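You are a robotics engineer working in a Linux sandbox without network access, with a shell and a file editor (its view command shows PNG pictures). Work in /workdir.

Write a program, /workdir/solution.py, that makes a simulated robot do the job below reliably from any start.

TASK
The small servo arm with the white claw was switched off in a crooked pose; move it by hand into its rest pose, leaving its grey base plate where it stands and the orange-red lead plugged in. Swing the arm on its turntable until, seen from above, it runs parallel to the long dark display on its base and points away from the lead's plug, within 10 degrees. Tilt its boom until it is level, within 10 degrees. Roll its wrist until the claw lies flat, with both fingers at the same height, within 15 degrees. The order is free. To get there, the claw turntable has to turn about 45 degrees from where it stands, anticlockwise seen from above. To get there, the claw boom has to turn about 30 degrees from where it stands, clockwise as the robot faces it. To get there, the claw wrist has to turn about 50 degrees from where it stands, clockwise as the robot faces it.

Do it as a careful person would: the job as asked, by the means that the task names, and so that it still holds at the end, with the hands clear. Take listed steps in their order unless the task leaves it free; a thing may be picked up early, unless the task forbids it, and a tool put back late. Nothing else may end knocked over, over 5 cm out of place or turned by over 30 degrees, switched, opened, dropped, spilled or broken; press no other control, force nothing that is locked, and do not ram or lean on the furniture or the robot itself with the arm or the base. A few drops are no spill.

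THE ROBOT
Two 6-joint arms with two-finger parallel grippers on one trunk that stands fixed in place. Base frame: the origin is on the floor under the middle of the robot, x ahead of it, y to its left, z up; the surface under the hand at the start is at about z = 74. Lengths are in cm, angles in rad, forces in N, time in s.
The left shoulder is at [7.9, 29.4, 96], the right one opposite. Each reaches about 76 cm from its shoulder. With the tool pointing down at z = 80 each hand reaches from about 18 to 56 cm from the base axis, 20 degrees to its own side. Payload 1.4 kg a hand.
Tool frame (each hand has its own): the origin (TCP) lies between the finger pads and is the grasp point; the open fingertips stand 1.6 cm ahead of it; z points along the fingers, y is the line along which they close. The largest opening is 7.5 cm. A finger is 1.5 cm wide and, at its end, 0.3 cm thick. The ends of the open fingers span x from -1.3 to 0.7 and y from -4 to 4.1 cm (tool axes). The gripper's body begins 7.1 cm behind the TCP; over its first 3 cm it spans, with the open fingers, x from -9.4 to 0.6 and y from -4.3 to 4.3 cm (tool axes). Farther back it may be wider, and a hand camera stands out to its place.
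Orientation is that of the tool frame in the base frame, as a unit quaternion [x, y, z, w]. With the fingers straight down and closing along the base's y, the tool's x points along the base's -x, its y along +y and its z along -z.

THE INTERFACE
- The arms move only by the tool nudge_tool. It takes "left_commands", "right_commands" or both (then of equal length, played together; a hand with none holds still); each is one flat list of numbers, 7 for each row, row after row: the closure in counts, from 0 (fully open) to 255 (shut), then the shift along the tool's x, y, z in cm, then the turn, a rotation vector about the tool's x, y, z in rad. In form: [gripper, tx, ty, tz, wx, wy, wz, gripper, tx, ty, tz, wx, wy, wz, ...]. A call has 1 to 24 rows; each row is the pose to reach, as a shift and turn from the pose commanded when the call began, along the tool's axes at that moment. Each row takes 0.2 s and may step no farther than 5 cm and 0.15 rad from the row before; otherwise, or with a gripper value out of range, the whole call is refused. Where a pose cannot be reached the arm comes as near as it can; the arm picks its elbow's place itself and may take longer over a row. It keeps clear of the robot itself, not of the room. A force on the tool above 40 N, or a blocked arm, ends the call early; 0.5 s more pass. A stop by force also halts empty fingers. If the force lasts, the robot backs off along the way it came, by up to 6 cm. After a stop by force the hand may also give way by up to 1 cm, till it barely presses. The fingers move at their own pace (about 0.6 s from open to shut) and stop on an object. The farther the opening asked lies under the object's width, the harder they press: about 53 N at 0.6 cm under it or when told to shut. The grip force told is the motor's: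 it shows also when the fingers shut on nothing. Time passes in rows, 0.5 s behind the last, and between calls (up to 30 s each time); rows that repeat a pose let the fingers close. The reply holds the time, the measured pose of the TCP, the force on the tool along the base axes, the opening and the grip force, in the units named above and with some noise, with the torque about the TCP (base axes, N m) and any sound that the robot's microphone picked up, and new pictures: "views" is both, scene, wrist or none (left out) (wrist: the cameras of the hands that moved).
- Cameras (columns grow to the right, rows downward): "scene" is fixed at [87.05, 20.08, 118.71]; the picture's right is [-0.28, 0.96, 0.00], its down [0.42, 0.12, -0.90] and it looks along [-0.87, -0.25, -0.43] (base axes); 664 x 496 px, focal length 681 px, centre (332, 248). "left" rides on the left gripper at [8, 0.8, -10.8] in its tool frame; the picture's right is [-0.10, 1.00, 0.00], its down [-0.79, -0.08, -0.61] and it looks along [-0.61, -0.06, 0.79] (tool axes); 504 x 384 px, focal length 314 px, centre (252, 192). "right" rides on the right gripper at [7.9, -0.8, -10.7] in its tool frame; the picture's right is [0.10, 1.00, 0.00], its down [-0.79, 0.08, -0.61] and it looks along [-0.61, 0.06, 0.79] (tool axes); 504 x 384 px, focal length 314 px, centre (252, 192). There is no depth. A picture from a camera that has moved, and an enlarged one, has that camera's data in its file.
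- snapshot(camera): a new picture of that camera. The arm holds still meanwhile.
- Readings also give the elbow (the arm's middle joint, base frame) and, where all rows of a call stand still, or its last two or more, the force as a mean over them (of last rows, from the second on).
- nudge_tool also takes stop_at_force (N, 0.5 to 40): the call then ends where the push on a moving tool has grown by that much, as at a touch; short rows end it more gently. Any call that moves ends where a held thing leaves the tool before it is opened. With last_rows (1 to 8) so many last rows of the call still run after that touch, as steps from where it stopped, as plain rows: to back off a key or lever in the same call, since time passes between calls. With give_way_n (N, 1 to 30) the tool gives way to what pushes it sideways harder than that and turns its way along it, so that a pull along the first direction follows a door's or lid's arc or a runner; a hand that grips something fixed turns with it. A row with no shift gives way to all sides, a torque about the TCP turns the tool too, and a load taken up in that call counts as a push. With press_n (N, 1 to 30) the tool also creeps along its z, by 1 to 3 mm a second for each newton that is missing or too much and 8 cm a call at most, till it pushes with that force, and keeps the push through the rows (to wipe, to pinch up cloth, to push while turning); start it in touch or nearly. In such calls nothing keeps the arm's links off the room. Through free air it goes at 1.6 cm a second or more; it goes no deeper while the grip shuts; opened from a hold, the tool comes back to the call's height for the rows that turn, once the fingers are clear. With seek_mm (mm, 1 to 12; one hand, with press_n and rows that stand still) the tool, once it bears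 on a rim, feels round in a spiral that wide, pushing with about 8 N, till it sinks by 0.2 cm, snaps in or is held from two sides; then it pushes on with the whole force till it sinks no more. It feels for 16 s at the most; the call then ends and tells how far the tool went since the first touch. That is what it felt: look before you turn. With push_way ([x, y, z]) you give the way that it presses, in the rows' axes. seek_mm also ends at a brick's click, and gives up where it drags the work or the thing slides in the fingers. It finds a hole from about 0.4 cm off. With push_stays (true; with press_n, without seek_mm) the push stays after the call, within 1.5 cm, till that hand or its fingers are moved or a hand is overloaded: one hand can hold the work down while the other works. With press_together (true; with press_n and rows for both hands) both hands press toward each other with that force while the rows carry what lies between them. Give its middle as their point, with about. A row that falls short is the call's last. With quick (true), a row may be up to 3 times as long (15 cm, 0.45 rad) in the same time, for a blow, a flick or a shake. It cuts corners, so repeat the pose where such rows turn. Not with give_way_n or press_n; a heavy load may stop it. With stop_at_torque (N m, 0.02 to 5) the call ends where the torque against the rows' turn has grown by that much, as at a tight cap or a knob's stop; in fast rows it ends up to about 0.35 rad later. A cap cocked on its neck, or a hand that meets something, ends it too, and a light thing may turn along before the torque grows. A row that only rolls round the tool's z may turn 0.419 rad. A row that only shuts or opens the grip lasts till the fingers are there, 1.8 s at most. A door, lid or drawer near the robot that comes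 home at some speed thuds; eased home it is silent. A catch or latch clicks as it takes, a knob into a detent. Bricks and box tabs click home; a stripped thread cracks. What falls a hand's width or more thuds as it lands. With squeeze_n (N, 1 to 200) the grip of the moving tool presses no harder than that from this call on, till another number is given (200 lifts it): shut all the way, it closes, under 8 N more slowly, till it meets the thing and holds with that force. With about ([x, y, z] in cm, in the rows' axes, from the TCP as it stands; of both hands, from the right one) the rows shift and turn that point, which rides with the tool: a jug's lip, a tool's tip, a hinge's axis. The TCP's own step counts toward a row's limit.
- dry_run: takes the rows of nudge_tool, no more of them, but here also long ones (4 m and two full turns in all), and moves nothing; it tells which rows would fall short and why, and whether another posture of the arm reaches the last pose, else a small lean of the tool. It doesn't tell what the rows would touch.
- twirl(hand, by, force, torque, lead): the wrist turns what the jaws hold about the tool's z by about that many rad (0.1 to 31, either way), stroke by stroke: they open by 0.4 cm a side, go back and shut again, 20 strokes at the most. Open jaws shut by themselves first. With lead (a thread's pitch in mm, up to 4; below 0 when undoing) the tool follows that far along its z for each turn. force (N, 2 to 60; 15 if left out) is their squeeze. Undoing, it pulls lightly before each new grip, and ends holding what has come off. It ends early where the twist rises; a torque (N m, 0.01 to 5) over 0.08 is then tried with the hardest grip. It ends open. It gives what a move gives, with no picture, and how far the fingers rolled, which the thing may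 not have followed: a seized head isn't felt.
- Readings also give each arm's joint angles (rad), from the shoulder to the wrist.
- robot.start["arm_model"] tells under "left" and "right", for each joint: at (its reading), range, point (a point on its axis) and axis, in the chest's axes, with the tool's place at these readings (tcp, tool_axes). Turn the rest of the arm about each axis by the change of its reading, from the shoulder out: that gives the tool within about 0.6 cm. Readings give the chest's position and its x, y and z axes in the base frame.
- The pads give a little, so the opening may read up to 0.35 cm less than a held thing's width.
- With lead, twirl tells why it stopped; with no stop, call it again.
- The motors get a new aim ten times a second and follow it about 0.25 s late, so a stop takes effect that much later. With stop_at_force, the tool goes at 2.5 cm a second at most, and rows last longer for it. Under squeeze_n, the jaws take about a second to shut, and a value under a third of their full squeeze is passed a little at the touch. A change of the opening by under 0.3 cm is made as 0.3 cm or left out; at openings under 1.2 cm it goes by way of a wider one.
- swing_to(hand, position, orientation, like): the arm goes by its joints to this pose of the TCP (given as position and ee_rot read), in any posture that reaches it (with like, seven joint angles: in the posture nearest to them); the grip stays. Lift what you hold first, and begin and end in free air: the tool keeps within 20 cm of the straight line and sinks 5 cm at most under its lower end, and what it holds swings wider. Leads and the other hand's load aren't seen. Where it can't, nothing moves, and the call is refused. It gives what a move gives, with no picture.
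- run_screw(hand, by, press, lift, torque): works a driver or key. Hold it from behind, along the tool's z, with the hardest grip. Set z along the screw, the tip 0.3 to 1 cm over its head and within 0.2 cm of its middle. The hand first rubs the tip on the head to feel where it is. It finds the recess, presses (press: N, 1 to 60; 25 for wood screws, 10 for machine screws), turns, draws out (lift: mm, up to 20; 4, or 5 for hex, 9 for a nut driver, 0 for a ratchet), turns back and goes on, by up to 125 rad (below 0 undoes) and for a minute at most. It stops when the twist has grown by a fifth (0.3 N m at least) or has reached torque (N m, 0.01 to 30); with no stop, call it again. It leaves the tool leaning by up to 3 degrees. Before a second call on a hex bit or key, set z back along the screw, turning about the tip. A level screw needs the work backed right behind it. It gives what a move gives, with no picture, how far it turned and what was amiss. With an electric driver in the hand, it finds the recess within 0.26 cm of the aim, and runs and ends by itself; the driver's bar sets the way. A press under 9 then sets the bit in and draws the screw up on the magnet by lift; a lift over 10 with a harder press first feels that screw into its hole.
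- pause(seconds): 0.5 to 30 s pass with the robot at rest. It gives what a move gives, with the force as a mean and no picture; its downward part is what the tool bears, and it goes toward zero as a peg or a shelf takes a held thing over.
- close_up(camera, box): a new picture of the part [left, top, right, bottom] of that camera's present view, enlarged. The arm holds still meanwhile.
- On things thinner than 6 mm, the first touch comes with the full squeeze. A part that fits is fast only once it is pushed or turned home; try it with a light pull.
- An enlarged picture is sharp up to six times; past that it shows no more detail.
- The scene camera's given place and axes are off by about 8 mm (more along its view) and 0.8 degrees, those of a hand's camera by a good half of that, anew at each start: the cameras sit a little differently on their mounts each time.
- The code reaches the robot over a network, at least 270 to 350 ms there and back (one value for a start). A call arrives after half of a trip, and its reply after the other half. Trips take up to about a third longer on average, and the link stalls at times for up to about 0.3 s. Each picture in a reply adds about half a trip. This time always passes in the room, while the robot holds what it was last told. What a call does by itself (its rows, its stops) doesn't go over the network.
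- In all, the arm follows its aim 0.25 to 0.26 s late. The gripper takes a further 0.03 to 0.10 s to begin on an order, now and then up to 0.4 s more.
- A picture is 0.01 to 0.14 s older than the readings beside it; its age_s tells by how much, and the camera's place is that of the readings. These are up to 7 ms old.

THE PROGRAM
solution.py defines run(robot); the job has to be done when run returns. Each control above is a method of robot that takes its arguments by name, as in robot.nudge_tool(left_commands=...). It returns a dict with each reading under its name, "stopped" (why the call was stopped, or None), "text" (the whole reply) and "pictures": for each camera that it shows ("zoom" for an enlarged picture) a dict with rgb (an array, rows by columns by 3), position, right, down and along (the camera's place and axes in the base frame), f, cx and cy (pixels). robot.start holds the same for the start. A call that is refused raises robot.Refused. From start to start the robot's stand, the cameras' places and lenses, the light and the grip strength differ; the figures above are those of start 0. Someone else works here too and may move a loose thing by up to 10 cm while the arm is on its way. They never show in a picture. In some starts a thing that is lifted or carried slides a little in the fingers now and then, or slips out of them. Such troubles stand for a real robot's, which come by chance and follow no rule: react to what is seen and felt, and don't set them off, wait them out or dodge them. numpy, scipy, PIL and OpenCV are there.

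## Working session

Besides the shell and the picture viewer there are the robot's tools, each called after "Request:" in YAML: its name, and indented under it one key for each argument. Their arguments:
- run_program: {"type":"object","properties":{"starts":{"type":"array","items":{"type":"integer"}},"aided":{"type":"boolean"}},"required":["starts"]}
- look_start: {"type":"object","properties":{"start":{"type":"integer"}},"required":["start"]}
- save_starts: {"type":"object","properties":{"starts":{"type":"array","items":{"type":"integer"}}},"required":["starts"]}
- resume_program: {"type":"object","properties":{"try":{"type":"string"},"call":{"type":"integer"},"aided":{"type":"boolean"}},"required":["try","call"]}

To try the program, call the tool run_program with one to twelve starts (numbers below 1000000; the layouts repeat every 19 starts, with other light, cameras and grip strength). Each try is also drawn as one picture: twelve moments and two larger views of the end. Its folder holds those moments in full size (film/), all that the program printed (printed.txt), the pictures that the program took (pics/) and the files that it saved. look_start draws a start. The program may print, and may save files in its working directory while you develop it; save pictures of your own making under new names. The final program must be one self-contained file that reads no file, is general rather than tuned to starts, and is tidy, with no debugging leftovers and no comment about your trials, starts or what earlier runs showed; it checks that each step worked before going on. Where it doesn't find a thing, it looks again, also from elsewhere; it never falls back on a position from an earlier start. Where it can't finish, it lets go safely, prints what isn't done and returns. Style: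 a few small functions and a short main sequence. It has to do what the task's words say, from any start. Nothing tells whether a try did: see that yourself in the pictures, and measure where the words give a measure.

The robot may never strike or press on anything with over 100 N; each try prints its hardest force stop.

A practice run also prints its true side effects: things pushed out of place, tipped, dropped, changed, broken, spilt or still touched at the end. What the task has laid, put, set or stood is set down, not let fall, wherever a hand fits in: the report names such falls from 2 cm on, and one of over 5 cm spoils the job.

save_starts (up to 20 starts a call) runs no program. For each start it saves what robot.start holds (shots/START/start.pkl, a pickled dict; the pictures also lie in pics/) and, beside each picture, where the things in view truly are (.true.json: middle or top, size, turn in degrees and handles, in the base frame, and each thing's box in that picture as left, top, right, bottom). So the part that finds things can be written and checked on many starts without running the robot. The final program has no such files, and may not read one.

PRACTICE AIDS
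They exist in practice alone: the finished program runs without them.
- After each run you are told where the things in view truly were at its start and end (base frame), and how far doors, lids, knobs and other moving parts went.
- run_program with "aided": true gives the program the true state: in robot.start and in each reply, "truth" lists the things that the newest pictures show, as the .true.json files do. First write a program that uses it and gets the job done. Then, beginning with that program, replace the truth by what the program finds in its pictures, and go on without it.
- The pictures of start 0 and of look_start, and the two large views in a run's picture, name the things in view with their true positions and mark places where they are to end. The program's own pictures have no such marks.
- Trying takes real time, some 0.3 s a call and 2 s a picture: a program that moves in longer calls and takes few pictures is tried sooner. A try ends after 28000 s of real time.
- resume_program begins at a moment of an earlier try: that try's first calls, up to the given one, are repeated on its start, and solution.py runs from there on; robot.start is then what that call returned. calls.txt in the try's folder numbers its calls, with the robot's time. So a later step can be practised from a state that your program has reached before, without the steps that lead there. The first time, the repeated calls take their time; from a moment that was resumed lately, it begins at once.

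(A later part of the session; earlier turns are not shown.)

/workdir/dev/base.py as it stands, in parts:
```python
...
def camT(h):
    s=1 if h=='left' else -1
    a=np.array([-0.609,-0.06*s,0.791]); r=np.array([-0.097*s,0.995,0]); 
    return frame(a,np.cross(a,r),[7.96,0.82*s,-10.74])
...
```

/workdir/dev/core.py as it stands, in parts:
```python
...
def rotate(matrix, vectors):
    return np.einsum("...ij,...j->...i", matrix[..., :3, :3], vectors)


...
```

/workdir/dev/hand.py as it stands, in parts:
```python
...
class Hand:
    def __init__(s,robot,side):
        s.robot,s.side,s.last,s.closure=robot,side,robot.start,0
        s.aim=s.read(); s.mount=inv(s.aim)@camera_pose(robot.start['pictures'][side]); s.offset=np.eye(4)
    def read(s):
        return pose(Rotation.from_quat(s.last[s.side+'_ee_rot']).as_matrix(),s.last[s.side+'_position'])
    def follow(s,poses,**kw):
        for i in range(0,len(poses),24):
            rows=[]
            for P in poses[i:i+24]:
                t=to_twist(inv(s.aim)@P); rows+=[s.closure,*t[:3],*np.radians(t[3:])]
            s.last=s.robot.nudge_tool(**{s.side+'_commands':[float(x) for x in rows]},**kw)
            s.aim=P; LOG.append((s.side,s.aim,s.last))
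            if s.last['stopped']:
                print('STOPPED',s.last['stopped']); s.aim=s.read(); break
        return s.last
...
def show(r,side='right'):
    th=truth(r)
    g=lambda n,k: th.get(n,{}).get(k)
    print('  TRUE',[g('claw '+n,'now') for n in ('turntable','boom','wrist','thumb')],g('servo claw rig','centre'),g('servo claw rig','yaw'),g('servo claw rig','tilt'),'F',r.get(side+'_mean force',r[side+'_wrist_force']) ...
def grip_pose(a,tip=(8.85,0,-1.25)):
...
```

```bash
cd /workdir/dev; cat > sol.py <<'EOF'
"""Move the small servo arm by hand into its rest pose.

A model of the servo arm is fitted to the edges in the pictures, which gives its place and its
three joint angles. The right hand pinches the palm plate of the claw and leads it along the arm's
own joints to the rest pose, while the left hand's camera and the scene camera watch.

Lengths are in cm, angles in degrees, and poses are 4 x 4 matrices. The model's origin lies on the
table under the turntable's axis, with x along the display, away from the plug, and z up. Its joint
angles (turntable, boom, wrist) are all zero in the rest pose.
"""
import itertools
from collections import namedtuple

import cv2
import numpy as np
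from numpy.linalg import inv, norm
from scipy.spatial.transform import Rotation

X, Y, Z = np.eye(3)
TABLE = 74.0
JOINT_NAMES = ("turntable", "boom", "wrist")
CROOKED = np.array([-45.0, 30.0, 50.0])
TOLERANCE = np.array([10.0, 10.0, 15.0])
BOOM_HEIGHT = 8.6
MIDDLE = np.array([2.0, -2.0, 7.0])
PALM_WIDTH = 4.35
OPEN, PINCH, SQUEEZE = 0, 140, 15
HOVER = 17.0
LOOKOUTS = [((27, 33, 106), (48, 0, 80)), ((24, 26, 108), (42, -14, 80)),
            ((34, 36, 104), (58, 8, 80)), ((24, 36, 104), (36, 12, 80))]

# The model's boxes: link, middle, size, turn about z, and how they look against the table.
BASE, TURNTABLE, BOOM, WRIST = range(4)
DARK, VAGUE, BRIGHT = -1, 0, 1
PARTS = [
    (BASE, (0.0, -4.27, 1.32), (7.24, 1.7, 0.85), 0, DARK),
    (BASE, (-1.0, 0.0, 2.74), (4.04, 1.92, 3.68), 0, DARK),
    (BASE, (-1.02, 0.0, 3.67), (5.36, 1.82, 0.22), 0, DARK),
    *[(BASE, (x, y, 2.23), (0.36, 0.36, 2.66), 0, BRIGHT) for x in (-3.43, 1.4) for y in (-0.52, 0.52)],
    (BASE, (-5.22, 2.1, 1.22), (1.15, 1.76, 0.64), 0, DARK),
    (BASE, (-5.22, 2.1, 2.15), (0.3, 1.2, 1.22), 0, DARK),
    (TURNTABLE, (0.0, -0.28, 5.35), (3.06, 3.84, 0.16), 0, DARK),
    (TURNTABLE, (0.0, -2.12, 7.85), (2.56, 0.16, 4.9), 0, DARK),
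    (TURNTABLE, (0.0, -0.24, 7.52), (1.92, 3.6, 4.1), 0, DARK),
    (TURNTABLE, (0.0, 0.7, 9.9), (1.82, 0.22, 0.66), 0, DARK),
    *[(TURNTABLE, (x, -0.72, 10.0), (0.36, 2.64, 0.36), 0, BRIGHT) for x in (-0.52, 0.52)],
    *[(BOOM, (1.22, y, 0.0), (4.6, 0.16, 2.16), 0, DARK) for y in (-2.4, 2.4)],
    (BOOM, (3.48, -0.7, 0.0), (0.16, 6.32, 2.34), 0, DARK),
    (BOOM, (5.38, -1.0, 0.0), (3.64, 4.04, 1.92), 0, DARK),
    (BOOM, (6.33, -1.0, 0.0), (0.22, 5.34, 1.8), 0, DARK),
    *[(BOOM, (4.9, y, z), (2.64, 0.36, 0.36), 0, BRIGHT) for y in (-3.42, 1.4) for z in (-0.52, 0.52)],
    (WRIST, (8.0, 0.0, 0.0), (0.16, 2.7, 1.96), 0, DARK),
    (WRIST, (9.94, 0.0, -0.57), (3.58, 4.32, 0.22), 0, DARK),
    (WRIST, (10.3, -1.02, -1.73), (2.24, 1.14, 2.1), 0, DARK),
    (WRIST, (10.6, 0.0, -0.26), (1.95, 4.0, 0.4), 0, VAGUE),
    *[(WRIST, (11.7, 1.78 * s, 0.15), (3.7, 0.7, 0.45), 25 * s, VAGUE) for s in (-1, 1)],
    *[(WRIST, (15.4, 2.3 * s, 0.15), (4.2, 0.5, 0.45), -2 * s, VAGUE) for s in (-1, 1)],
    *[(WRIST, (16.56, 2.0 * s, 0.17), (1.9, 0.22, 1.36), 12 * s, DARK) for s in (-1, 1)],
]

Arm = namedtuple("Arm", "base joints")


# Geometry

def pose(rotation=np.eye(3), place=(0, 0, 0)):
    matrix = np.eye(4)
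    matrix[:3, :3], matrix[:3, 3] = rotation, place
    return matrix


def shift(place):
    return pose(place=place)


def turn(axis, degrees):
    return pose(Rotation.from_rotvec(axis * degrees, degrees=True).as_matrix())


def facing(along, y_way, place):
    """The pose at a place with its z along a way and its y as near as can be to another."""
    z = along / norm(along)
    x = np.cross(y_way, z) / norm(np.cross(y_way, z))
    return pose(np.column_stack([x, np.cross(z, x), z]), place)


def from_twist(twist):
    return shift(twist[:3]) @ turn(twist[3:], 1)


def to_twist(matrix):
    return np.r_[matrix[:3, 3], Rotation.from_matrix(matrix[:3, :3]).as_rotvec(degrees=True)]


def rotate(matrix, vectors):
    return np.einsum("...ij,...j->...i", matrix[..., :3, :3], vectors)


def apply(matrix, points):
    return rotate(matrix, points) + matrix[..., :3, 3]


def upright(place, heading):
    return shift([place[0], place[1], TABLE]) @ turn(Z, np.degrees(np.arctan2(heading[1], heading[0])))


# The model. A view is the pose of the model's base in a camera's axes.

def link_frames(joints):
    turntable = turn(Z, joints[0])
    boom = turntable @ shift(BOOM_HEIGHT * Z) @ turn(-Y, joints[1])
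    return np.array([np.eye(4), turntable, boom, boom @ turn(X, joints[2])])


def edge_samples(spacing=0.25):
    """Link, place and direction of points strung along all edges of the boxes."""
    rows = []
    for link, place, half in zip(BOX_LINK, BOX_PLACE, BOX_HALF):
        for axis, sides in itertools.product(range(3), itertools.product((-1.0, 1.0), repeat=2)):
            count = int(2 * half[axis] / spacing)
            for step in range(count):
                corner = np.insert(sides, axis, (2 * step + 1) / count - 1)
                rows.append((link, apply(place, corner * half), place[:3, axis]))
    return [np.array(column) for column in zip(*rows)]


BOX_LINK = np.array([part[0] for part in PARTS])
BOX_PLACE = np.array([shift(part[1]) @ turn(Z, part[3]) for part in PARTS])
BOX_HALF = np.array([part[2] for part in PARTS]) / 2
BOX_TONE = np.array([part[4] for part in PARTS])
EDGE_LINK, EDGE_POINT, EDGE_WAY = edge_samples()


def cast(boxes, rays):
    """Tone and depth, in ray lengths, of what each ray from the camera meets first."""
    back = inv(boxes)
    way = back[:, :3, :3].transpose(1, 0, 2) @ rays.T + 1e-12
    eye, half = back[:, :3, 3].T[..., None], BOX_HALF.T[..., None]
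    low, high = (-half - eye) / way, (half - eye) / way
    enter, leave = np.minimum(low, high).max(0), np.maximum(low, high).min(0)
    enter[enter > leave] = np.inf
    depth = enter.min(0)
    return np.where(np.isinf(depth), BRIGHT, BOX_TONE[enter.argmin(0)]), depth


def outline(view, joints, gap):
    """The edge points in sight that part dark from bright, and their normals toward the bright."""
    frames = view @ link_frames(joints)
    boxes = frames[BOX_LINK] @ BOX_PLACE
    points = apply(frames[EDGE_LINK], EDGE_POINT)
    across = np.cross(points, rotate(frames[EDGE_LINK], EDGE_WAY))
    side_on = norm(across, axis=1) > 0.3 * norm(points, axis=1)
    index = np.flatnonzero((cast(boxes, points)[1] > 0.997) & side_on)
    points, across = points[index], across[index] / norm(across[index], axis=1, keepdims=True)
    tones = np.array([cast(boxes, points + step * across)[0] for step in (gap, 0.01, -0.01, -gap)])
    contrast = tones[:2].sum(0) - tones[2:].sum(0)
    keep = abs(contrast) == 4
    normals = across[keep, :2] * contrast[keep, None]
    return index[keep], normals / norm(normals, axis=1, keepdims=True)


# Fitting the model to pictures

class Picture:
    def __init__(self, name, data):
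        self.name, self.rgb, self.focal = name, data["rgb"], data["f"]
        self.grey = self.rgb[..., :2].mean(2).astype(np.float32)
        self.centre = np.array([data["cx"], data["cy"]]) - 0.5
        self.camera = facing(np.array(data["along"]), data["down"], data["position"])

    def project(self, points):
        return points[..., :2] / points[..., 2:] * self.focal + self.centre

    def edge_pixels(self, view, joints, index):
        return self.project(apply((view @ link_frames(joints))[EDGE_LINK[index]], EDGE_POINT[index]))

    def pixels_per_cm(self, view):
        return self.focal / apply(view, MIDDLE)[2]


def slide(picture, view, joints, reach):
    """Shift a view across the picture, by up to reach, to where the outline scores best."""
    scale, span = 3.0 / picture.pixels_per_cm(view), int(3.0 * reach)
    small = cv2.resize(picture.grey, None, fx=scale, fy=scale, interpolation=cv2.INTER_AREA)
    small = cv2.GaussianBlur(small, (0, 0), 0.8)
    slope = np.dstack(np.gradient(small)[::-1]) / (small[..., None] + 30)
    slope = np.pad(slope, ((2 * span, 2 * span), (2 * span, 2 * span), (0, 0)))
    index, normals = outline(view, joints, 0.3)
    pixels = np.round((picture.edge_pixels(view, joints, index) + 0.5) * scale - 0.5).astype(int)
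    score = np.zeros((2 * span + 1, 2 * span + 1))
    for (column, row), normal in zip(pixels + span, normals):
        window = slope[row:row + 2 * span + 1, column:column + 2 * span + 1]
        if min(row, column) >= 0 and window.shape[:2] == score.shape:
            askew = abs(window @ [-normal[1], normal[0]])
            score += np.clip(window @ normal, -0.1, 0.2) - 0.5 * np.minimum(askew, 0.2)
    row, column = np.unravel_index(score.argmax(), score.shape)
    middle = apply(view, MIDDLE)
    swing = Rotation.align_vectors([middle + np.array([column - span, row - span, 0]) / 3.0], [middle])[0]
    return pose(swing.as_matrix()) @ view, score.max() / len(index)


def find_edges(grey, pixels, normals, reach):
    """Offset and strength of the rise in brightness near each pixel, and whether it is in the picture."""
    steps = np.linspace(-2.5, 2.5, 21) * reach
    at = (pixels[:, None] + steps[:, None] * normals[:, None]).astype(np.float32)
    smooth = cv2.GaussianBlur(grey, (0, 0), max(0.6, reach / 5))
    level = cv2.remap(smooth, at[..., 0], at[..., 1], cv2.INTER_LINEAR, borderValue=np.nan)
    rise = (level[:, 2:] - level[:, :-2]) / (level[:, 2:] + level[:, :-2] + 60)
    votes = np.maximum(np.nan_to_num(rise), 0) ** 2 * np.exp(-0.5 * (steps[1:-1] / reach) ** 2)
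    total = votes.sum(1)
    return votes @ steps[1:-1] / (total + 1e-9), total / (total + 0.01), np.isfinite(rise[:, 9])


def fit(pictures, views, joints):
    """Adjust the joints and each picture's view, coarse to fine, till the outline lies on the edges."""
    def adjusted(state, i):
        return views[i] @ shift(MIDDLE) @ from_twist(state[3 + 6 * i:9 + 6 * i]) @ shift(-MIDDLE), joints + state[:3]

    state = np.zeros(3 + 6 * len(views))
    prior = np.diag(1 / np.r_[8, 8, 8, np.tile([2, 2, 2, 4, 4, 4], len(views))] ** 2)
    for reach in (0.6, 0.45, 0.33, 0.25, 0.18, 0.13, 0.1):
        outlines = [outline(*adjusted(state, i), max(reach / 2, 0.1)) for i in range(len(views))]
        for _ in range(3):
            stiffness, pull, matches = prior.copy(), -prior @ state, []
            for i, (picture, (index, normals)) in enumerate(zip(pictures, outlines)):
                scale = picture.pixels_per_cm(views[i])
                pixels = picture.edge_pixels(*adjusted(state, i), index)
                offset, strength, seen = find_edges(picture.grey, pixels, normals, max(reach * scale, 1.5))
                weight = strength / (1 + (2 * offset / scale / reach) ** 2) ** 2
                slopes = np.zeros((len(index), len(state)))
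                for k in (0, 1, 2, *range(3 + 6 * i, 9 + 6 * i)):
                    moved = picture.edge_pixels(*adjusted(state + 1e-3 * np.eye(len(state))[k], i), index)
                    slopes[:, k] = ((moved - pixels) * normals).sum(1) / 1e-3
                stiffness += slopes.T @ (slopes * weight[:, None]) / (2 * reach * scale) ** 2
                pull += slopes.T @ (weight * offset) / (2 * reach * scale) ** 2
                matches.append([np.bincount(EDGE_LINK[index][which], minlength=4) for which in (weight > 0.25, seen)])
            state += np.linalg.solve(stiffness, pull)
    fitted = [adjusted(state, i)[0] for i in range(len(views))]
    return fitted, joints + state[:3], np.sqrt(np.diag(inv(stiffness)))[:3], np.array(matches)


def measure(pictures, guess, reach):
    """The joints and the base's pose by camera, from those pictures that bear the guess out, or None."""
    pictures = list(pictures)
    views = [slide(picture, inv(picture.camera) @ guess.base, guess.joints, reach)[0] for picture in pictures]
    while pictures:
        fitted, joints, spread, matches = fit(pictures, views, guess.joints)
        shares = matches[:, 0].sum(1) / (matches[:, 1].sum(1) + 20)
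        link_shares = matches[:, 0].sum(0) / (matches[:, 1].sum(0) + 5)
        note("fit", pictures, fitted, guess, joints, spread, shares, link_shares)
        if shares.min() > 0.35:
            if link_shares.min() < 0.25 or spread.max() > 3:
                return None
            return joints, {picture.name: picture.camera @ view for picture, view in zip(pictures, fitted)}
        del pictures[shares.argmin()], views[shares.argmin()]
    return None


def locate(pictures, guess):
    """The arm as the pictures show it near a guess, or None. The scene camera counts most."""
    found = measure(pictures, guess, 7)
    if not found:
        return None
    joints, bases = found
    mean = np.average(list(bases.values()), 0, [8 if name == "scene" else 1 for name in bases])
    return Arm(upright(mean[:3, 3], mean[:3, 0]), joints)


def servo_spots(picture):
    """Places over the table where the picture has both the brass and the navy blue of the servos."""
    smooth = cv2.GaussianBlur(picture.rgb.astype(np.float32), (0, 0), 1)
    white = np.percentile(smooth, 85, (0, 1)) + 1
    red, green, blue = (smooth * white[1] / white).transpose(2, 0, 1)
    brass = (blue < 0.6 * green) & (green > 0.65 * red) & (green > 40)
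    navy = (blue > 1.2 * green + 3) & (green < 110)
    size = picture.focal / 30
    heat = np.minimum(*[cv2.GaussianBlur(mask.astype(np.float32), (0, 0), size) for mask in (brass, navy)])
    for _ in range(3):
        pixel = cv2.minMaxLoc(heat)[3]
        cv2.circle(heat, pixel, int(4 * size), 0, -1)
        ray = rotate(picture.camera, np.r_[pixel - picture.centre, picture.focal])
        spot = at_height(picture.camera[:3, 3], ray, TABLE + MIDDLE[2])
        if ray[2] < 0 and 20 < norm(spot[:2]) < 80:
            yield spot


def at_height(eye, ray, height):
    return eye + ray * (height - eye[2]) / ray[2]


def search(picture, joints):
    """The two likeliest stands of the arm, at any heading, in one picture."""
    eye, scored = picture.camera[:3, 3], []
    for spot, heading in itertools.product(servo_spots(picture), range(0, 360, 12)):
        for reach in (7, 1.5):
            base = shift(spot) @ turn(Z, heading) @ shift(-MIDDLE)
            view, score = slide(picture, inv(picture.camera) @ base, joints, reach)
            spot = at_height(eye, apply(picture.camera @ view, MIDDLE) - eye, spot[2])
        scored.append((score, Arm(picture.camera @ view, joints)))
    return [arm for _, arm in sorted(scored, key=lambda entry: -entry[0])[:2]]


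def guesses(pictures, expected):
    """Stands and poses worth testing, the likeliest first."""
    poses = [CROOKED * share for share in (1, 0, 0.5, 0.75, 0.25)]
    if expected:
        yield from (Arm(expected.base, joints) for joints in [expected.joints, *poses])
    for joints, picture in itertools.product(poses[:3], pictures):
        yield from search(picture, joints)


def fingertip_pixels(picture):
    """The tops of the two dark fingers in a hand camera's picture."""
    smooth, tips = cv2.GaussianBlur(picture.grey, (0, 0), 0.7), []
    for left in (110, 280):
        window = smooth[100:230, left:left + 120]
        dark = window < np.percentile(window, [8, 70]).mean()
        _, labels, stats, _ = cv2.connectedComponentsWithStats(dark.astype(np.uint8))
        rows, columns = np.nonzero(labels == 1 + stats[1:, cv2.CC_STAT_AREA].argmax())
        tips.append([left + columns[rows < rows.min() + 5].mean(), 100 + rows.min() - 0.5])
    return np.array(tips)


# The hands

class Hand:
    """One hand. Its true pose is the one read, turned by the error that its camera reveals."""

    def __init__(self, robot, side):
        self.robot, self.side, self.reply = robot, side, robot.start
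        self.closure, self.error, self.calibrated = OPEN, np.eye(4), False
        self.mount = inv(self.read()) @ Picture(side, robot.start["pictures"][side]).camera

    def read(self):
        return pose(Rotation.from_quat(self.reply[self.side + "_ee_rot"]).as_matrix(),
                    self.reply[self.side + "_position"])

    def pose(self):
        return self.read() @ self.error

    def follow(self, poses, **options):
        """Pass through the poses; false if something stopped the hand."""
        steps = [to_twist(inv(self.read()) @ goal @ inv(self.error)) for goal in poses]
        rows = [[self.closure, *step[:3], *np.radians(step[3:])] for step in steps]
        self.reply = self.robot.nudge_tool(**{self.side + "_commands": np.ravel(rows).tolist()}, **options)
        return not self.reply["stopped"]

    def move(self, goal, stride=3.0):
        start = self.pose()
        way = to_twist(inv(start) @ goal)
        count = min(23, 1 + int(max(norm(way[:3]) / stride, norm(way[3:]) / 7)))
        return self.follow([start @ from_twist(way * step / count) for step in range(1, count + 1)] + [goal])

    def set_fingers(self, closure):
        self.closure = closure
        self.follow([self.pose()] * 6, squeeze_n=SQUEEZE)

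    def holds_palm(self):
        return abs(self.reply[self.side + "_width"] - PALM_WIDTH) < 0.45

    def picture(self):
        picture = snapshot(self.robot, self.side)
        picture.camera = self.pose() @ self.mount
        return picture

    def calibrate(self, picture):
        """Correct the camera's place on the hand by where it shows the open fingertips."""
        tips = apply(inv(self.mount), np.array([[0.62, -3.95, 1.6], [0.62, 3.95, 1.6]]))
        rays = (fingertip_pixels(picture) - picture.centre) / picture.focal
        rows = np.vstack([np.column_stack([np.eye(2), -ray]) for ray in rays])
        misses = (tips[:, :2] - rays * tips[:, 2:]).ravel()
        slip = np.linalg.lstsq(rows, misses, rcond=None)[0]
        note("tips", picture, fingertip_pixels(picture), slip, norm(rows @ slip - misses))
        if norm(slip) < 2 and norm(rows @ slip - misses) < 0.25:
            self.mount, self.calibrated = self.mount @ shift(slip), True

    def rise(self):
        """Lift the hand above the height of the claw."""
        self.move(facing(0.4 * X - Z, Y, [*self.pose()[:2, 3], 102]))

    def watch(self, eye, target):
        """Put the camera at the eye, mirrored for the right hand, with the target clear of the fingers."""
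        eye = np.array(eye) * [1, 1 if self.side == "left" else -1, 1]
        self.move(facing(target - eye, Z, eye) @ turn(X, -15) @ inv(self.mount))


def snapshot(robot, name):
    return Picture(name, robot.snapshot(camera=name)["pictures"][name])


def close_ups(robot, pictures, arm):
    """New, enlarged pictures of the arm from those of the pictures' cameras that have it in sight."""
    enlarged = []
    for picture in pictures:
        view = inv(picture.camera) @ arm.base
        pixels = picture.edge_pixels(view, arm.joints, np.arange(len(EDGE_LINK)))
        margin, size = 5 * picture.pixels_per_cm(view), picture.grey.shape[::-1]
        low, high = np.clip([pixels.min(0) - margin, pixels.max(0) + margin], 0, size).astype(int)
        if min(high - low) > 2 * margin > 0:
            reply = robot.close_up(camera=picture.name, box=[*low.tolist(), *high.tolist()])
            enlarged.append(Picture(picture.name, reply["pictures"]["zoom"]))
    return enlarged


# The steps

def survey(robot, left, right, expected):
    """Find and measure the arm with both hands standing off; also give the pictures. None if not found."""
    for eye, target in LOOKOUTS:
        left.watch(eye, target)
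        right.watch(eye, target)
        pictures = [right.picture(), left.picture(), snapshot(robot, "scene")]
        if not right.calibrated:
            right.calibrate(pictures[0])
        arm = next(filter(None, (locate(pictures, guess) for guess in guesses(pictures, expected))), None)
        arm = arm and locate(close_ups(robot, pictures, arm), arm)
        if arm and right.calibrated:
            return arm, pictures[1:]
    return None, []


def claw_pose(arm):
    return arm.base @ link_frames(arm.joints)[WRIST]


def grip_pose(arm, stand_off):
    """Fingers slanting down astride the palm plate, between the wrist servo and the claw's fingers."""
    return claw_pose(arm) @ shift([8.85, 0, -1.25]) @ turn(Y, -50) @ facing(-X, -Y, [1.6 + stand_off, 0, -0.2])


def sight(hand, arm, reach):
    """The arm as the hand's own camera shows it, or None. The upright base reveals the hand's error."""
    found = measure([hand.picture()], arm, reach)
    if not found:
        return None
    joints, bases = found
    base_in_hand = inv(hand.pose()) @ bases[hand.side]
    error = pose((inv(hand.read()) @ arm.base @ inv(base_in_hand))[:3, :3])
    if norm(to_twist(error)) > 12:
        return None
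    hand.error = error
    return Arm(hand.pose() @ base_in_hand, joints)


def approach(hand, arm):
    """Bring the open fingers round the palm plate, looking after each step. None if the arm is lost."""
    for stand_off in (HOVER, 11, 6, 3, 1.2, 0, 0, 0):
        if not hand.move(grip_pose(arm, stand_off), 3.0 if stand_off > 10 else 1.0):
            return None
        arm = sight(hand, arm, 2 + stand_off / 3)
        if not arm:
            return None
        miss = to_twist(inv(grip_pose(arm, stand_off)) @ hand.pose())
        note("miss", stand_off, miss, to_twist(hand.error), arm)
        if norm(miss[:3]) > 1.5 + stand_off / 3:
            return None
        if stand_off == 0 and np.all(abs(miss) < [0.3, 0.5, 0.4, 4, 4, 4]):
            return arm
    return None


def lead_to_rest(robot, hand, arm, lookouts):
    """Pinch the palm plate and lead it along the arm's joints to rest; give the pose to be expected."""
    hand.set_fingers(PINCH)
    for _ in range(3):
        if not hand.holds_palm():
            break
        hold = inv(claw_pose(arm)) @ hand.pose()
        shares = np.linspace(1, 0, min(23, 4 + int(abs(arm.joints).max() / 2)))
        moved = hand.follow([claw_pose(Arm(arm.base, arm.joints * share)) @ hold for share in shares])
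        arm = Arm(arm.base, np.zeros(3))
        found = moved and measure([hand.picture(), *close_ups(robot, lookouts, arm)], arm, 6)
        if not found or np.all(abs(found[0]) < TOLERANCE / 4):
            break
        arm = Arm(arm.base, found[0])
    return arm


def withdraw(hand):
    """Open the fingers and draw them straight back, clear of the claw."""
    if hand.closure != OPEN:
        hand.set_fingers(OPEN)
    room = min(HOVER, max(0.0, (101 - hand.pose()[2, 3]) / max(-hand.pose()[2, 2], 0.3)))
    hand.move(hand.pose() @ shift(-room * Z), 1.5)


def report(arm):
    if not arm:
        print("Not done: the servo arm could not be made out, so its pose is not confirmed.")
        return
    for name, angle, tolerance in zip(JOINT_NAMES, arm.joints, TOLERANCE):
        print(f"{'Done' if abs(angle) < tolerance else 'Not done'}: the {name} is {abs(angle):.1f} degrees from rest.")


def run(robot):
    left, right = Hand(robot, "left"), Hand(robot, "right")
    left.rise()
    right.rise()
    arm, lookouts = survey(robot, left, right, None)
    for _ in range(5):
        if not arm or np.all(abs(arm.joints) < TOLERANCE / 2):
            break
        reached = approach(right, arm)
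        if reached:
            arm = lead_to_rest(robot, right, reached, lookouts)
        withdraw(right)
        arm, lookouts = survey(robot, left, right, arm)
    report(arm)
EOF
cat > tail.py <<'EOF'


# ---- development only ----
import pickle, time
np.set_printoptions(precision=2, suppress=True, linewidth=200)
LOG = []
STATE = {"truth": None}
def pd(p): return dict(name=p.name, rgb=p.rgb, f=p.focal, centre=p.centre, camera=p.camera)
def note(kind, *a):
    if kind == "fit":
        pics, views, guess, q, sp, sh, ls = a
        print(" fit", [p.name for p in pics], "from", guess.joints, "q", q, "sp", sp, "sh", sh, "ls", ls, "TRUE", STATE["truth"])
        LOG.append(dict(kind=kind, pics=[pd(p) for p in pics], views=views, guess=tuple(guess), q=q, sp=sp, sh=sh, ls=ls, truth=STATE["truth"]))
    elif kind == "tips":
        print(" tips", a[1].ravel(), a[2], round(a[3], 3)); LOG.append(dict(kind=kind, pic=pd(a[0]), px=a[1], slip=a[2], res=a[3]))
    elif kind == "miss":
        print("   miss", a[0], a[1], "err", a[2][3:], "base", a[3].base[:3, 3])
class Spy:
    def __init__(s, r): s.r, s.start, s.Refused = r, r.start, r.Refused; s.see(r.start); s.th = {}
    def see(s, rep):
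        if rep.get("truth"):
            s.th = {**getattr(s, "th", {}), **{t["name"]: t for t in rep["truth"]}}
            g = lambda n, k: s.th.get(n, {}).get(k)
            STATE["truth"] = [g("claw " + n, "now") for n in ("turntable", "boom", "wrist", "thumb")] + [g("servo claw rig", "centre")]
    def __getattr__(s, n):
        def call(**kw):
            rep = getattr(s.r, n)(**kw); s.see(rep)
            if rep.get("stopped"): print("STOPPED", n, rep["stopped"])
            if "squeeze_n" in kw: print(" fingers", rep["right_width"], rep["right_finger_force"])
            return rep
        return call
_run = run
def run(robot):
    t = time.process_time()
    try: _run(Spy(robot))
    finally:
        pickle.dump(LOG, open("log.pkl", "wb")); print("cpu", round(time.process_time() - t))
EOF
cat > clear.py <<'EOF'
# offline: reach and clearance of the planned moves
import sol as S, kin as K, numpy as np, itertools
from numpy.linalg import inv,norm
def boxpts(lo,hi,d=.8):
    ax=[np.linspace(a,b,max(2,int((b-a)/d)+1)) for a,b in zip(lo,hi)]
    return np.array(list(itertools.product(*ax)))
H={'fing':np.vstack([boxpts((-1.3,3.75*s-(s<0)*.4,-7),(.7,3.75*s+(s>0)*.4,1.6)) for s in(-1,1)]),'body':boxpts((-9.4,-5,-16),(1.5,5,-7.1),1.5),'cam':boxpts((1,-3.5,-14),(10.5,2,-9),1.2)}
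def dist(T,arm):
    B=inv((arm.base@S.link_frames(arm.joints))[S.BOX_LINK]@S.BOX_PLACE); out={}
    for k,P in H.items():
        p=S.apply(T,P); l=np.einsum('bij,nj->bni',B[:,:3,:3],p)+B[:,None,:3,3]
        out[k]=round(float(norm(np.maximum(abs(l)-S.BOX_HALF[:,None],0),axis=2).min()),1)
    out['z']=round(min(S.apply(T,P)[:,2].min() for P in H.values()),1)
    return out
def path(a,b,arm):
    w=S.to_twist(inv(a)@b); D=[dist(a@S.from_twist(w*t),arm) for t in np.linspace(0,1,15)]
    return {k:min(d[k] for d in D) for k in D[0]}
def watch(side,eye,t):
    eye=np.array(eye)*[1,1 if side=='left' else -1,1]
    return S.facing(t-eye,S.Z,eye)@S.turn(S.X,-15)@inv(K.camT(side))
if __name__=='__main__':
  import hand
  a=S.Arm(np.eye(4),np.zeros(3)); print(S.to_twist(inv(S.link_frames(a.joints)[3]@hand.grip_pose(50))@S.grip_pose(a,0)))
  for e,t in S.LOOKOUTS:
    for s in('left','right'):
        W=watch(s,e,t); q,err,m=K.ik(s,W); print(s,e,t,W[:3,3],W[:3,2],round(err,2),round(m,2))
  for xy in ((45,5),(50,0),(50,5),(40,-4),(42,13),(57,8),(60,0),(36,4),(50,-10)):
    for q in (S.CROOKED,S.CROOKED*0):
        arm=S.Arm(S.shift([*xy,74])@S.turn(S.Z,-90),q); W=watch('right',*S.LOOKOUTS[0]); G=S.grip_pose(arm,S.HOVER)
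        print(xy,q,G[:3,3],G[:3,2],'ik',[np.round(K.ik('right',S.grip_pose(arm,b))[1:],2).tolist() for b in (S.HOVER,0)],path(W,G,arm),dist(S.grip_pose(arm,0),arm))
EOF
OMP_NUM_THREADS=1 python clear.py
```

```text
[-0.  0.  0.  0.  0.  0.]
left (27, 33, 106) (48, 0, 80) [ 33.74  22.34 101.5 ] [ 0.3  -0.47 -0.83] 0.0 0.5
right (27, 33, 106) (48, 0, 80) [ 33.74 -22.34 101.5 ] [ 0.3   0.47 -0.83] 0.0 0.5
left (24, 26, 108) (42, -14, 80) [ 29.18  14.41 103.73] [ 0.23 -0.52 -0.82] 0.0 0.5
right (24, 26, 108) (42, -14, 80) [ 32.72 -20.14  99.69] [ 0.22  0.14 -0.97] 0.0 0.39
left (34, 36, 104) (58, 8, 80) [42.21 26.37 99.62] [ 0.37 -0.43 -0.83] 0.0 0.59
right (34, 36, 104) (58, 8, 80) [ 40.25 -24.47 101.3 ] [ 0.32  0.58 -0.75] 0.0 0.53
left (24, 36, 104) (36, 12, 80) [29.26 25.39 97.74] [ 0.19 -0.38 -0.9 ] 0.0 0.43
right (24, 36, 104) (36, 12, 80) [ 27.14 -23.28 101.23] [ 0.16  0.64 -0.75] 0.0 0.26
(45, 5) [-45.  30.  50.] [ 28.12   2.06 100.24] [ 0.63 -0.2  -0.75] ik [[0.0, 0.15], [0.0, 0.84]] {'fing': 8.2, 'body': 16.3, 'cam': 18.3, 'z': np.float64(96.3)} {'fing': 1.5, 'body': 3.5, 'cam': 3.4, 'z': np.float64(83.5)}
(45, 5) [-0.  0.  0.] [ 45.   -15.96  95.47] [-0.    0.64 -0.77] ik [[0.0, 0.41], [0.0, 0.91]] {'fing': 10.9, 'body': 18.9, 'cam': 20.4, 'z': np.float64(93.8)} {'fing': 1.1, 'body': 3.5, 'cam': 3.4, 'z': np.float64(80.8)}
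(50, 0) [-45.  30.  50.] [ 33.12  -2.94 100.24] [ 0.63 -0.2  -0.75] ik [[0.0, 0.37], [0.0, 0.89]] {'fing': 8.5, 'body': 17.2, 'cam': 19.1, 'z': np.float64(96.3)} {'fing': 1.5, 'body': 3.5, 'cam': 3.4, 'z': np.float64(83.5)}
(50, 0) [-0.  0.  0.] [ 50.   -20.96  95.47] [-0.    0.64 -0.77] ik [[0.0, 0.16], [0.0, 0.82]] {'fing': 10.9, 'body': 18.9, 'cam': 20.4, 'z': np.float64(93.8)} {'fing': 1.1, 'body': 3.5, 'cam': 3.4, 'z': np.float64(80.8)}
(50, 5) [-45.  30.  50.] [ 33.12   2.06 100.24] [ 0.63 -0.2  -0.75] ik [[0.0, 0.21], [0.0, 0.85]] {'fing': 8.6, 'body': 17.2, 'cam': 19.2, 'z': np.float64(96.3)} {'fing': 1.5, 'body': 3.5, 'cam': 3.4, 'z': np.float64(83.5)}
(50, 5) [-0.  0.  0.] [ 50.   -15.96  95.47] [-0.    0.64 -0.77] ik [[0.0, 0.26], [0.0, 0.86]] {'fing': 10.9, 'body': 18.9, 'cam': 20.4, 'z': np.float64(93.8)} {'fing': 1.1, 'body': 3.5, 'cam': 3.4, 'z': np.float64(80.8)}
(40, -4) [-45.  30.  50.] [ 23.12  -6.94 100.24] [ 0.63 -0.2  -0.75] ik [[0.0, 0.24], [0.0, 0.85]] {'fing': 6.2, 'body': 14.7, 'cam': 16.6, 'z': np.float64(96.3)} {'fing': 1.5, 'body': 3.5, 'cam': 3.4, 'z': np.float64(83.5)}
(40, -4) [-0.  0.  0.] [ 40.   -24.96  95.47] [-0.    0.64 -0.77] ik [[0.0, 0.26], [0.0, 0.81]] {'fing': 10.9, 'body': 18.9, 'cam': 20.4, 'z': np.float64(93.8)} {'fing': 1.1, 'body': 3.5, 'cam': 3.4, 'z': np.float64(80.8)}
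(42, 13) [-45.  30.  50.] [ 25.12  10.06 100.24] [ 0.63 -0.2  -0.75] ik [[2.02, 0.0], [0.0, 0.51]] {'fing': 7.8, 'body': 15.8, 'cam': 18.1, 'z': np.float64(96.3)} {'fing': 1.5, 'body': 3.5, 'cam': 3.4, 'z': np.float64(83.5)}
(42, 13) [-0.  0.  0.] [42.   -7.96 95.47] [-0.    0.64 -0.77] ik [[0.0, 0.61], [0.0, 0.98]] {'fing': 10.9, 'body': 18.9, 'cam': 20.4, 'z': np.float64(93.8)} {'fing': 1.1, 'body': 3.5, 'cam': 3.4, 'z': np.float64(80.8)}
(57, 8) [-45.  30.  50.] [ 40.12   5.06 100.24] [ 0.63 -0.2  -0.75] ik [[0.06, 0.0], [0.0, 0.64]] {'fing': 9.5, 'body': 18.1, 'cam': 20.1, 'z': np.float64(96.3)} {'fing': 1.5, 'body': 3.5, 'cam': 3.4, 'z': np.float64(83.5)}
(57, 8) [-0.  0.  0.] [ 57.   -12.96  95.47] [-0.    0.64 -0.77] ik [[1.24, 0.0], [0.0, 0.28]] {'fing': 10.9, 'body': 18.9, 'cam': 20.4, 'z': np.float64(93.8)} {'fing': 1.1, 'body': 3.5, 'cam': 3.4, 'z': np.float64(80.8)}
(60, 0) [-45.  30.  50.] [ 43.12  -2.94 100.24] [ 0.63 -0.2  -0.75] ik [[0.0, 0.45], [0.0, 0.94]] {'fing': 9.9, 'body': 18.6, 'cam': 20.4, 'z': np.float64(96.3)} {'fing': 1.5, 'body': 3.5, 'cam': 3.4, 'z': np.float64(83.5)}
(60, 0) [-0.  0.  0.] [ 60.   -20.96  95.47] [-0.    0.64 -0.77] ik [[3.02, 0.0], [0.76, 0.21]] {'fing': 10.9, 'body': 18.9, 'cam': 20.4, 'z': np.float64(93.8)} {'fing': 1.1, 'body': 3.5, 'cam': 3.4, 'z': np.float64(80.8)}
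(36, 4) [-45.  30.  50.] [ 19.12   1.06 100.24] [ 0.63 -0.2  -0.75] ik [[0.02, 0.0], [0.0, 0.77]] {'fing': 5.7, 'body': 14.4, 'cam': 16.4, 'z': np.float64(96.3)} {'fing': 1.5, 'body': 3.5, 'cam': 3.4, 'z': np.float64(83.5)}
(36, 4) [-0.  0.  0.] [ 36.   -16.96  95.47] [-0.    0.64 -0.77] ik [[0.0, 0.52], [0.0, 0.94]] {'fing': 10.9, 'body': 18.9, 'cam': 20.4, 'z': np.float64(93.8)} {'fing': 1.1, 'body': 3.5, 'cam': 3.4, 'z': np.float64(80.8)}
(50, -10) [-45.  30.  50.] [ 33.12 -12.94 100.24] [ 0.63 -0.2  -0.75] ik [[0.0, 0.59], [0.0, 0.97]] {'fing': 7.8, 'body': 16.5, 'cam': 18.5, 'z': np.float64(96.3)} {'fing': 1.5, 'body': 3.5, 'cam': 3.4, 'z': np.float64(83.5)}
(50, -10) [-0.  0.  0.] [ 50.   -30.96  95.47] [-0.    0.64 -0.77] ik [[0.81, 0.0], [0.0, 0.57]] {'fing': 10.9, 'body': 18.9, 'cam': 20.4, 'z': np.float64(93.8)} {'fing': 1.1, 'body': 3.5, 'cam': 3.4, 'z': np.float64(80.8)}
```

```bash
cd /workdir/dev; sed -i 's/^HOVER = 17.0/HOVER = 14.0/; s/for stand_off in (HOVER, 11, 6, 3, 1.2, 0, 0, 0)/for stand_off in (HOVER, 8, 4, 1.5, 0, 0, 0)/' sol.py; cat sol.py tail.py > ../solution.py; python -m pyflakes ../solution.py 2>&1 | head
```

```text
python3.13: No module named pyflakes
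```

Request:
run_program:
  starts: [8,9]
  aided: true

```text
start 8: the program crashed; ended at 0 s after 0 calls; force stops 0; side effects: none; picture: runs/008_start8/film.png
truly, at the start (base frame, cm): claw turntable middle [49.7, 5.2, 81.5], turned to -45.0 degrees (shut -75.0, open 75.0); claw boom middle [46.5, 2.8, 84.9], turned to 29.9 degrees (shut -25.0, open 50.0); claw wrist middle [43.8, -1.9, 86.6], turned to 50.0 degrees (shut -75.0, open 75.0); claw finger middle [40.0, -3.0, 88.3], turned to 17.5 degrees (shut 0.0, open 35.0); claw thumb middle [42.9, -3.7, 91.0], turned to 17.5 degrees (shut 0.0, open 35.0); servo claw rig middle [50.0, 5.0, 76.5], turned -90.0 degrees; servo lead rig plug middle [52.1, 10.2, 76.2], turned -90.0 degrees; pan knob middle [52.4, 36.9, 76.9], turned to 0.0 degrees (shut -150.0, open 150.0); knob board middle [57.2, 33.7, 76.0], turned -52.0 degrees; servo lead middle [65.1, 26.6, 76.0]; crocodile clip middle [60.0, 41.2, 80.0], turned -142.0 degrees; roll wire middle [60.3, 41.6, 79.3]; pan wire middle [60.5, 41.5, 79.4]
truly, at the end (base frame, cm): claw turntable middle [49.7, 5.2, 81.5], turned to -45.0 degrees (shut -75.0, open 75.0); claw boom middle [46.5, 2.8, 84.9], turned to 29.9 degrees (shut -25.0, open 50.0); claw wrist middle [43.8, -1.9, 86.6], turned to 50.0 degrees (shut -75.0, open 75.0); claw finger middle [40.0, -3.0, 88.3], turned to 17.5 degrees (shut 0.0, open 35.0); claw thumb middle [42.9, -3.7, 91.0], turned to 17.5 degrees (shut 0.0, open 35.0); servo claw rig middle [50.0, 5.0, 76.5], turned -90.0 degrees; servo lead rig plug middle [52.1, 10.2, 76.2], turned -90.0 degrees; pan knob middle [52.4, 36.9, 76.9], turned to 0.0 degrees (shut -150.0, open 150.0); knob board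 middle [57.2, 33.7, 76.0], turned -52.0 degrees; servo lead middle [65.1, 26.6, 76.0]; crocodile clip middle [60.0, 41.2, 80.0], turned -142.0 degrees; roll wire middle [60.3, 41.6, 79.3]; pan wire middle [60.5, 41.5, 79.4]
truly, parts that move: claw turntable turns from -75 (shut) to 75 (open) degrees: -45 at the start, -45 to -45 on the way, -45 at the end; claw boom turns from -25 (shut) to 50 (open) degrees: 29.9 at the start, 29.9 to 29.9 on the way, 29.9 at the end; claw wrist turns from -75 (shut) to 75 (open) degrees: 50 at the start, 50 to 50 on the way, 50 at the end; claw finger turns from 0 (shut) to 35 (open) degrees: 17.5 at the start, 17.5 to 17.5 on the way, 17.5 at the end; claw thumb turns from 0 (shut) to 35 (open) degrees: 17.5 at the start, 17.5 to 17.5 on the way, 17.5 at the end; pan knob turns from -150 (shut) to 150 (open) degrees: 0 at the start, 0 to 0 on the way, 0 at the end
cpu 0
Traceback (most recent call last):
  File "solution.py", line 543, in run
    try: _run(Spy(robot))
              ~~~^^^^^^^
  File "solution.py", line 527, in __init__
    def __init__(s, r): s.r, s.start, s.Refused = r, r.start, r.Refused; s.see(r.start); s.th = {}
                                                                         ~~~~~^^^^^^^^^
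  File "solution.py", line 530, in see
    s.th = {**getattr(s, "th", {}), **{t["name"]: t for t in rep["truth"]}}
           ^^^^^^^^^^^^^^^^^^^^^^^^^^^^^^^^^^^^^^^^^^^^^^^^^^^^^^^^^^^^^^^^
TypeError: 'function' object is not a mapping

start 9: the program crashed; ended at 0 s after 0 calls; force stops 0; side effects: none; picture: runs/008_start9/film.png
truly, at the start (base frame, cm): claw turntable middle [44.7, 5.2, 81.5], turned to -45.0 degrees (shut -75.0, open 75.0); claw boom middle [41.5, 2.8, 84.9], turned to 29.9 degrees (shut -25.0, open 50.0); claw wrist middle [38.8, -1.9, 86.6], turned to 50.0 degrees (shut -75.0, open 75.0); claw thumb middle [37.9, -3.7, 91.0], turned to 17.5 degrees (shut 0.0, open 35.0); claw finger middle [35.0, -3.0, 88.3], turned to 17.5 degrees (shut 0.0, open 35.0); servo lead rig plug middle [47.1, 10.2, 76.2], turned -90.0 degrees; servo claw rig middle [45.0, 5.0, 76.5], turned -90.0 degrees; tilt knob middle [51.4, 31.9, 76.9], turned to -50.0 degrees (shut -150.0, open 150.0); roll knob middle [49.4, 34.4, 76.9], turned to -0.0 degrees (shut -150.0, open 150.0); pan knob middle [47.4, 36.9, 76.9], turned to 0.0 degrees (shut -150.0, open 150.0); knob board middle [52.2, 33.7, 76.0], turned -52.0 degrees; servo lead middle [60.1, 26.6, 76.0]; crocodile clip middle [55.0, 41.2, 80.0], turned -142.0 degrees; claw wire middle [56.6, 39.4, 79.8]; roll wire middle [55.3, 41.6, 79.3]; pan wire middle [55.5, 41.5, 79.4]
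truly, at the end (base frame, cm): claw turntable middle [44.7, 5.2, 81.5], turned to -45.0 degrees (shut -75.0, open 75.0); claw boom middle [41.5, 2.8, 84.9], turned to 29.9 degrees (shut -25.0, open 50.0); claw wrist middle [38.8, -1.9, 86.6], turned to 50.0 degrees (shut -75.0, open 75.0); claw thumb middle [37.9, -3.7, 91.0], turned to 17.5 degrees (shut 0.0, open 35.0); claw finger middle [35.0, -3.0, 88.3], turned to 17.5 degrees (shut 0.0, open 35.0); servo lead rig plug middle [47.1, 10.2, 76.2], turned -90.0 degrees; servo claw rig middle [45.0, 5.0, 76.5], turned -90.0 degrees; tilt knob middle [51.4, 31.9, 76.9], turned to -50.0 degrees (shut -150.0, open 150.0); roll knob middle [49.4, 34.4, 76.9], turned to -0.0 degrees (shut -150.0, open 150.0); pan knob middle [47.4, 36.9, 76.9], turned to 0.0 degrees (shut -150.0, open 150.0); knob board middle [52.2, 33.7, 76.0], turned -52.0 degrees; servo lead middle [60.1, 26.6, 76.0]; crocodile clip middle [55.0, 41.2, 80.0], turned -142.0 degrees; claw wire middle [56.6, 39.4, 79.8]; roll wire middle [55.3, 41.6, 79.3]; pan wire middle [55.5, 41.5, 79.4]
truly, parts that move: claw turntable turns from -75 (shut) to 75 (open) degrees: -45 at the start, -45 to -45 on the way, -45 at the end; claw boom turns from -25 (shut) to 50 (open) degrees: 29.9 at the start, 29.9 to 29.9 on the way, 29.9 at the end; claw wrist turns from -75 (shut) to 75 (open) degrees: 50 at the start, 50 to 50 on the way, 50 at the end; claw thumb turns from 0 (shut) to 35 (open) degrees: 17.5 at the start, 17.5 to 17.5 on the way, 17.5 at the end; claw finger turns from 0 (shut) to 35 (open) degrees: 17.5 at the start, 17.5 to 17.5 on the way, 17.5 at the end; tilt knob turns from -150 (shut) to 150 (open) degrees: -50 at the start, -50 to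 -50 on the way, -50 at the end; roll knob turns from -150 (shut) to 150 (open) degrees: -0 at the start, -0 to -0 on the way, -0 at the end; pan knob turns from -150 (shut) to 150 (open) degrees: 0 at the start, 0 to 0 on the way, 0 at the end
cpu 0
Traceback (most recent call last):
  File "solution.py", line 543, in run
    try: _run(Spy(robot))
              ~~~^^^^^^^
  File "solution.py", line 527, in __init__
    def __init__(s, r): s.r, s.start, s.Refused = r, r.start, r.Refused; s.see(r.start); s.th = {}
                                                                         ~~~~~^^^^^^^^^
  File "solution.py", line 530, in see
    s.th = {**getattr(s, "th", {}), **{t["name"]: t for t in rep["truth"]}}
           ^^^^^^^^^^^^^^^^^^^^^^^^^^^^^^^^^^^^^^^^^^^^^^^^^^^^^^^^^^^^^^^^
TypeError: 'function' object is not a mapping
```

```bash
cd /workdir/dev; sed -i 's/r.Refused; s.see(r.start); s.th = {}/r.Refused; s.th = {}; s.see(r.start)/' tail.py; cat sol.py tail.py > ../solution.py
```

```text
(no output)
```

Request:
run_program:
  starts: [8]
  aided: true

```text
start 8: the program ran to its end; ended at 109 s after 45 calls; force stops 0; side effects: none; picture: runs/009_start8/film.png
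truly, at the start (base frame, cm): claw turntable middle [49.7, 5.2, 81.5], turned to -45.0 degrees (shut -75.0, open 75.0); claw boom middle [46.5, 2.8, 84.9], turned to 29.9 degrees (shut -25.0, open 50.0); claw wrist middle [43.8, -1.9, 86.6], turned to 50.0 degrees (shut -75.0, open 75.0); claw finger middle [40.0, -3.0, 88.3], turned to 17.5 degrees (shut 0.0, open 35.0); claw thumb middle [42.9, -3.7, 91.0], turned to 17.5 degrees (shut 0.0, open 35.0); servo claw rig middle [50.0, 5.0, 76.5], turned -90.0 degrees; servo lead rig plug middle [52.1, 10.2, 76.2], turned -90.0 degrees; pan knob middle [52.4, 36.9, 76.9], turned to 0.0 degrees (shut -150.0, open 150.0); knob board middle [57.2, 33.7, 76.0], turned -52.0 degrees; servo lead middle [65.1, 26.6, 76.0]; crocodile clip middle [60.0, 41.2, 80.0], turned -142.0 degrees; roll wire middle [60.3, 41.6, 79.3]; pan wire middle [60.5, 41.5, 79.4]
truly, at the end (base frame, cm): claw turntable middle [49.6, 5.0, 81.5], turned to 0.8 degrees (shut -75.0, open 75.0); claw boom middle [49.1, 0.3, 82.8], turned to 1.9 degrees (shut -25.0, open 50.0); claw wrist middle [49.5, -5.1, 81.8], turned to -0.8 degrees (shut -75.0, open 75.0); claw finger middle [48.2, -8.9, 83.3], turned to 17.5 degrees (shut 0.0, open 35.0); claw thumb middle [52.2, -8.8, 83.3], turned to 17.5 degrees (shut 0.0, open 35.0); servo lead rig plug middle [52.1, 10.2, 76.2], turned -90.0 degrees; servo claw rig middle [50.0, 5.0, 76.5], turned -90.0 degrees; knob board middle [57.2, 33.7, 76.0], turned -52.0 degrees; crocodile clip middle [60.0, 41.2, 80.0], turned -142.0 degrees; claw wire middle [61.6, 39.4, 79.8]; pan wire middle [60.5, 41.5, 79.4]; crocodile clip middle [65.9, 33.8, 79.3], turned -142.0 degrees; servo lead middle [65.1,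 26.6, 76.0]; tilt wire middle [64.9, 38.0, 80.1]; weight disc middle [64.9, 41.3, 76.8], turned -102.0 degrees
truly, parts that move: claw turntable turns from -75 (shut) to 75 (open) degrees: -45 at the start, -45.9 to 0.8 on the way, 0.8 at the end; claw boom turns from -25 (shut) to 50 (open) degrees: 29.9 at the start, 1.9 to 29.9 on the way, 1.9 at the end; claw wrist turns from -75 (shut) to 75 (open) degrees: 50 at the start, -0.8 to 50 on the way, -0.8 at the end; claw finger turns from 0 (shut) to 35 (open) degrees: 17.5 at the start, 17.5 to 17.5 on the way, 17.5 at the end; claw thumb turns from 0 (shut) to 35 (open) degrees: 17.5 at the start, 17.5 to 17.5 on the way, 17.5 at the end; pan knob turns from -150 (shut) to 150 (open) degrees: 0 at the start, 0 to 0 on the way, 0 at the end; roll knob turns from -150 (shut) to 150 (open) degrees: -0 at the start, -0 to -0 on the way, -0 at the end; tilt knob turns from -150 (shut) to 150 (open) degrees: -50 at the start, -50 to -50 on the way, -50 at the end
29.9, 50.0, 17.5, [50.0, 5.0, 76.5]]
 fit ['left', 'scene'] from [-45.  30.  50.] q [-49.47  30.47  49.01] sp [1.09 0.75 2.74] sh [0.38 0.44] ls [0.27 0.64 0.53 0.26] TRUE [-45.0, 29.9, 50.0, 17.5, [50.0, 5.0, 76.5]]
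 fit ['right', 'left', 'scene'] from [-49.47  30.47  49.01] q [-46.81  30.6   50.22] sp [0.68 0.48 1.16] sh [0.6  0.62 0.51] ls [0.54 0.76 0.65 0.48] TRUE [-45.0, 29.9, 50.0, 17.5, [50.0, 5.0, 76.5]]
 fit ['right'] from [-46.81  30.6   50.22] q [-44.87  29.74  51.8 ] sp [1.02 0.92 1.7 ] sh [0.52] ls [0.57 0.48 0.53 0.44] TRUE [-45.0, 29.9, 50.0, 17.5, [50.0, 5.0, 76.5]]
   miss 14.0 [ 0.38 -0.71  0.1  -2.24 -1.95  4.9 ] err [-0.21 -3.24  2.58] base [50.37  5.62 74.48]
 fit ['right'] from [-44.87  29.74  51.8 ] q [-44.86  28.94  51.93] sp [0.99 0.92 1.65] sh [0.56] ls [0.66 0.48 0.5  0.51] TRUE [-45.0, 29.9, 50.0, 17.5, [50.0, 5.0, 76.5]]
   miss 8 [-0.51  0.27 -0.54  0.07 -0.18  0.35] err [ 0.54 -3.62  2.98] base [50.65  5.49 74.57]
 fit ['right'] from [-44.86  28.94  51.93] q [-43.66  29.66  50.73] sp [1.57 1.18 1.46] sh [0.46] ls [0.37 0.6  0.53 0.42] TRUE [-45.0, 29.9, 50.0, 17.5, [50.0, 5.0, 76.5]]
   miss 4 [-0.23 -0.81 -0.1   2.   -0.34 -0.5 ] err [ 0.09 -4.24  1.77] base [50.28  5.38 74.36]
 fit ['right'] from [-43.66  29.66  50.73] q [-44.05  29.16  50.31] sp [1.73 1.18 1.33] sh [0.55] ls [0.38 0.65 0.76 0.51] TRUE [-45.0, 29.9, 50.0, 17.5, [50.0, 5.0, 76.5]]
   miss 1.5 [ 0.01  0.1  -0.14  0.52  0.38 -0.45] err [ 0.73 -3.95  2.25] base [50.31  5.25 74.41]
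 fit ['right'] from [-44.05  29.16  50.31] q [-44.87  30.08  50.44] sp [1.6  1.46 1.29] sh [0.52] ls [0.42 0.83 0.59 0.44] TRUE [-45.0, 29.9, 50.0, 17.5, [50.0, 5.0, 76.5]]
   miss 0 [ 0.04  0.39  0.15 -0.24  0.5  -0.28] err [ 0.24 -2.95  2.41] base [50.29  5.06 74.28]
 fingers 4.41 17.3
 fit ['right', 'left', 'scene'] from [0. 0. 0.] q [-0.    1.71 -0.14] sp [0.59 0.54 1.  ] sh [0.45 0.63 0.7 ] ls [0.63 0.74 0.7  0.47] TRUE [0.7, 1.9, -0.8, 17.5, [50.0, 5.0, 76.5]]
 fingers 7.49 0.2
 fit ['right', 'left', 'scene'] from [0. 0. 0.] q [ 0.57  2.12 -1.13] sp [0.62 0.52 1.01] sh [0.38 0.48 0.7 ] ls [0.55 0.51 0.6  0.43] TRUE [0.8, 1.9, -0.8, 17.5, [50.0, 5.0, 76.5]]
 fit ['right', 'left', 'scene'] from [ 0.57  2.12 -1.13] q [ 1.06  2.03 -0.79] sp [0.57 0.49 0.89] sh [0.58 0.61 0.69] ls [0.6  0.67 0.75 0.55] TRUE [0.8, 1.9, -0.8, 17.5, [50.0, 5.0, 76.5]]
Done: the turntable is 1.1 degrees from rest.
Done: the boom is 2.0 degrees from rest.
Done: the wrist is 0.8 degrees from rest.
cpu 49
```

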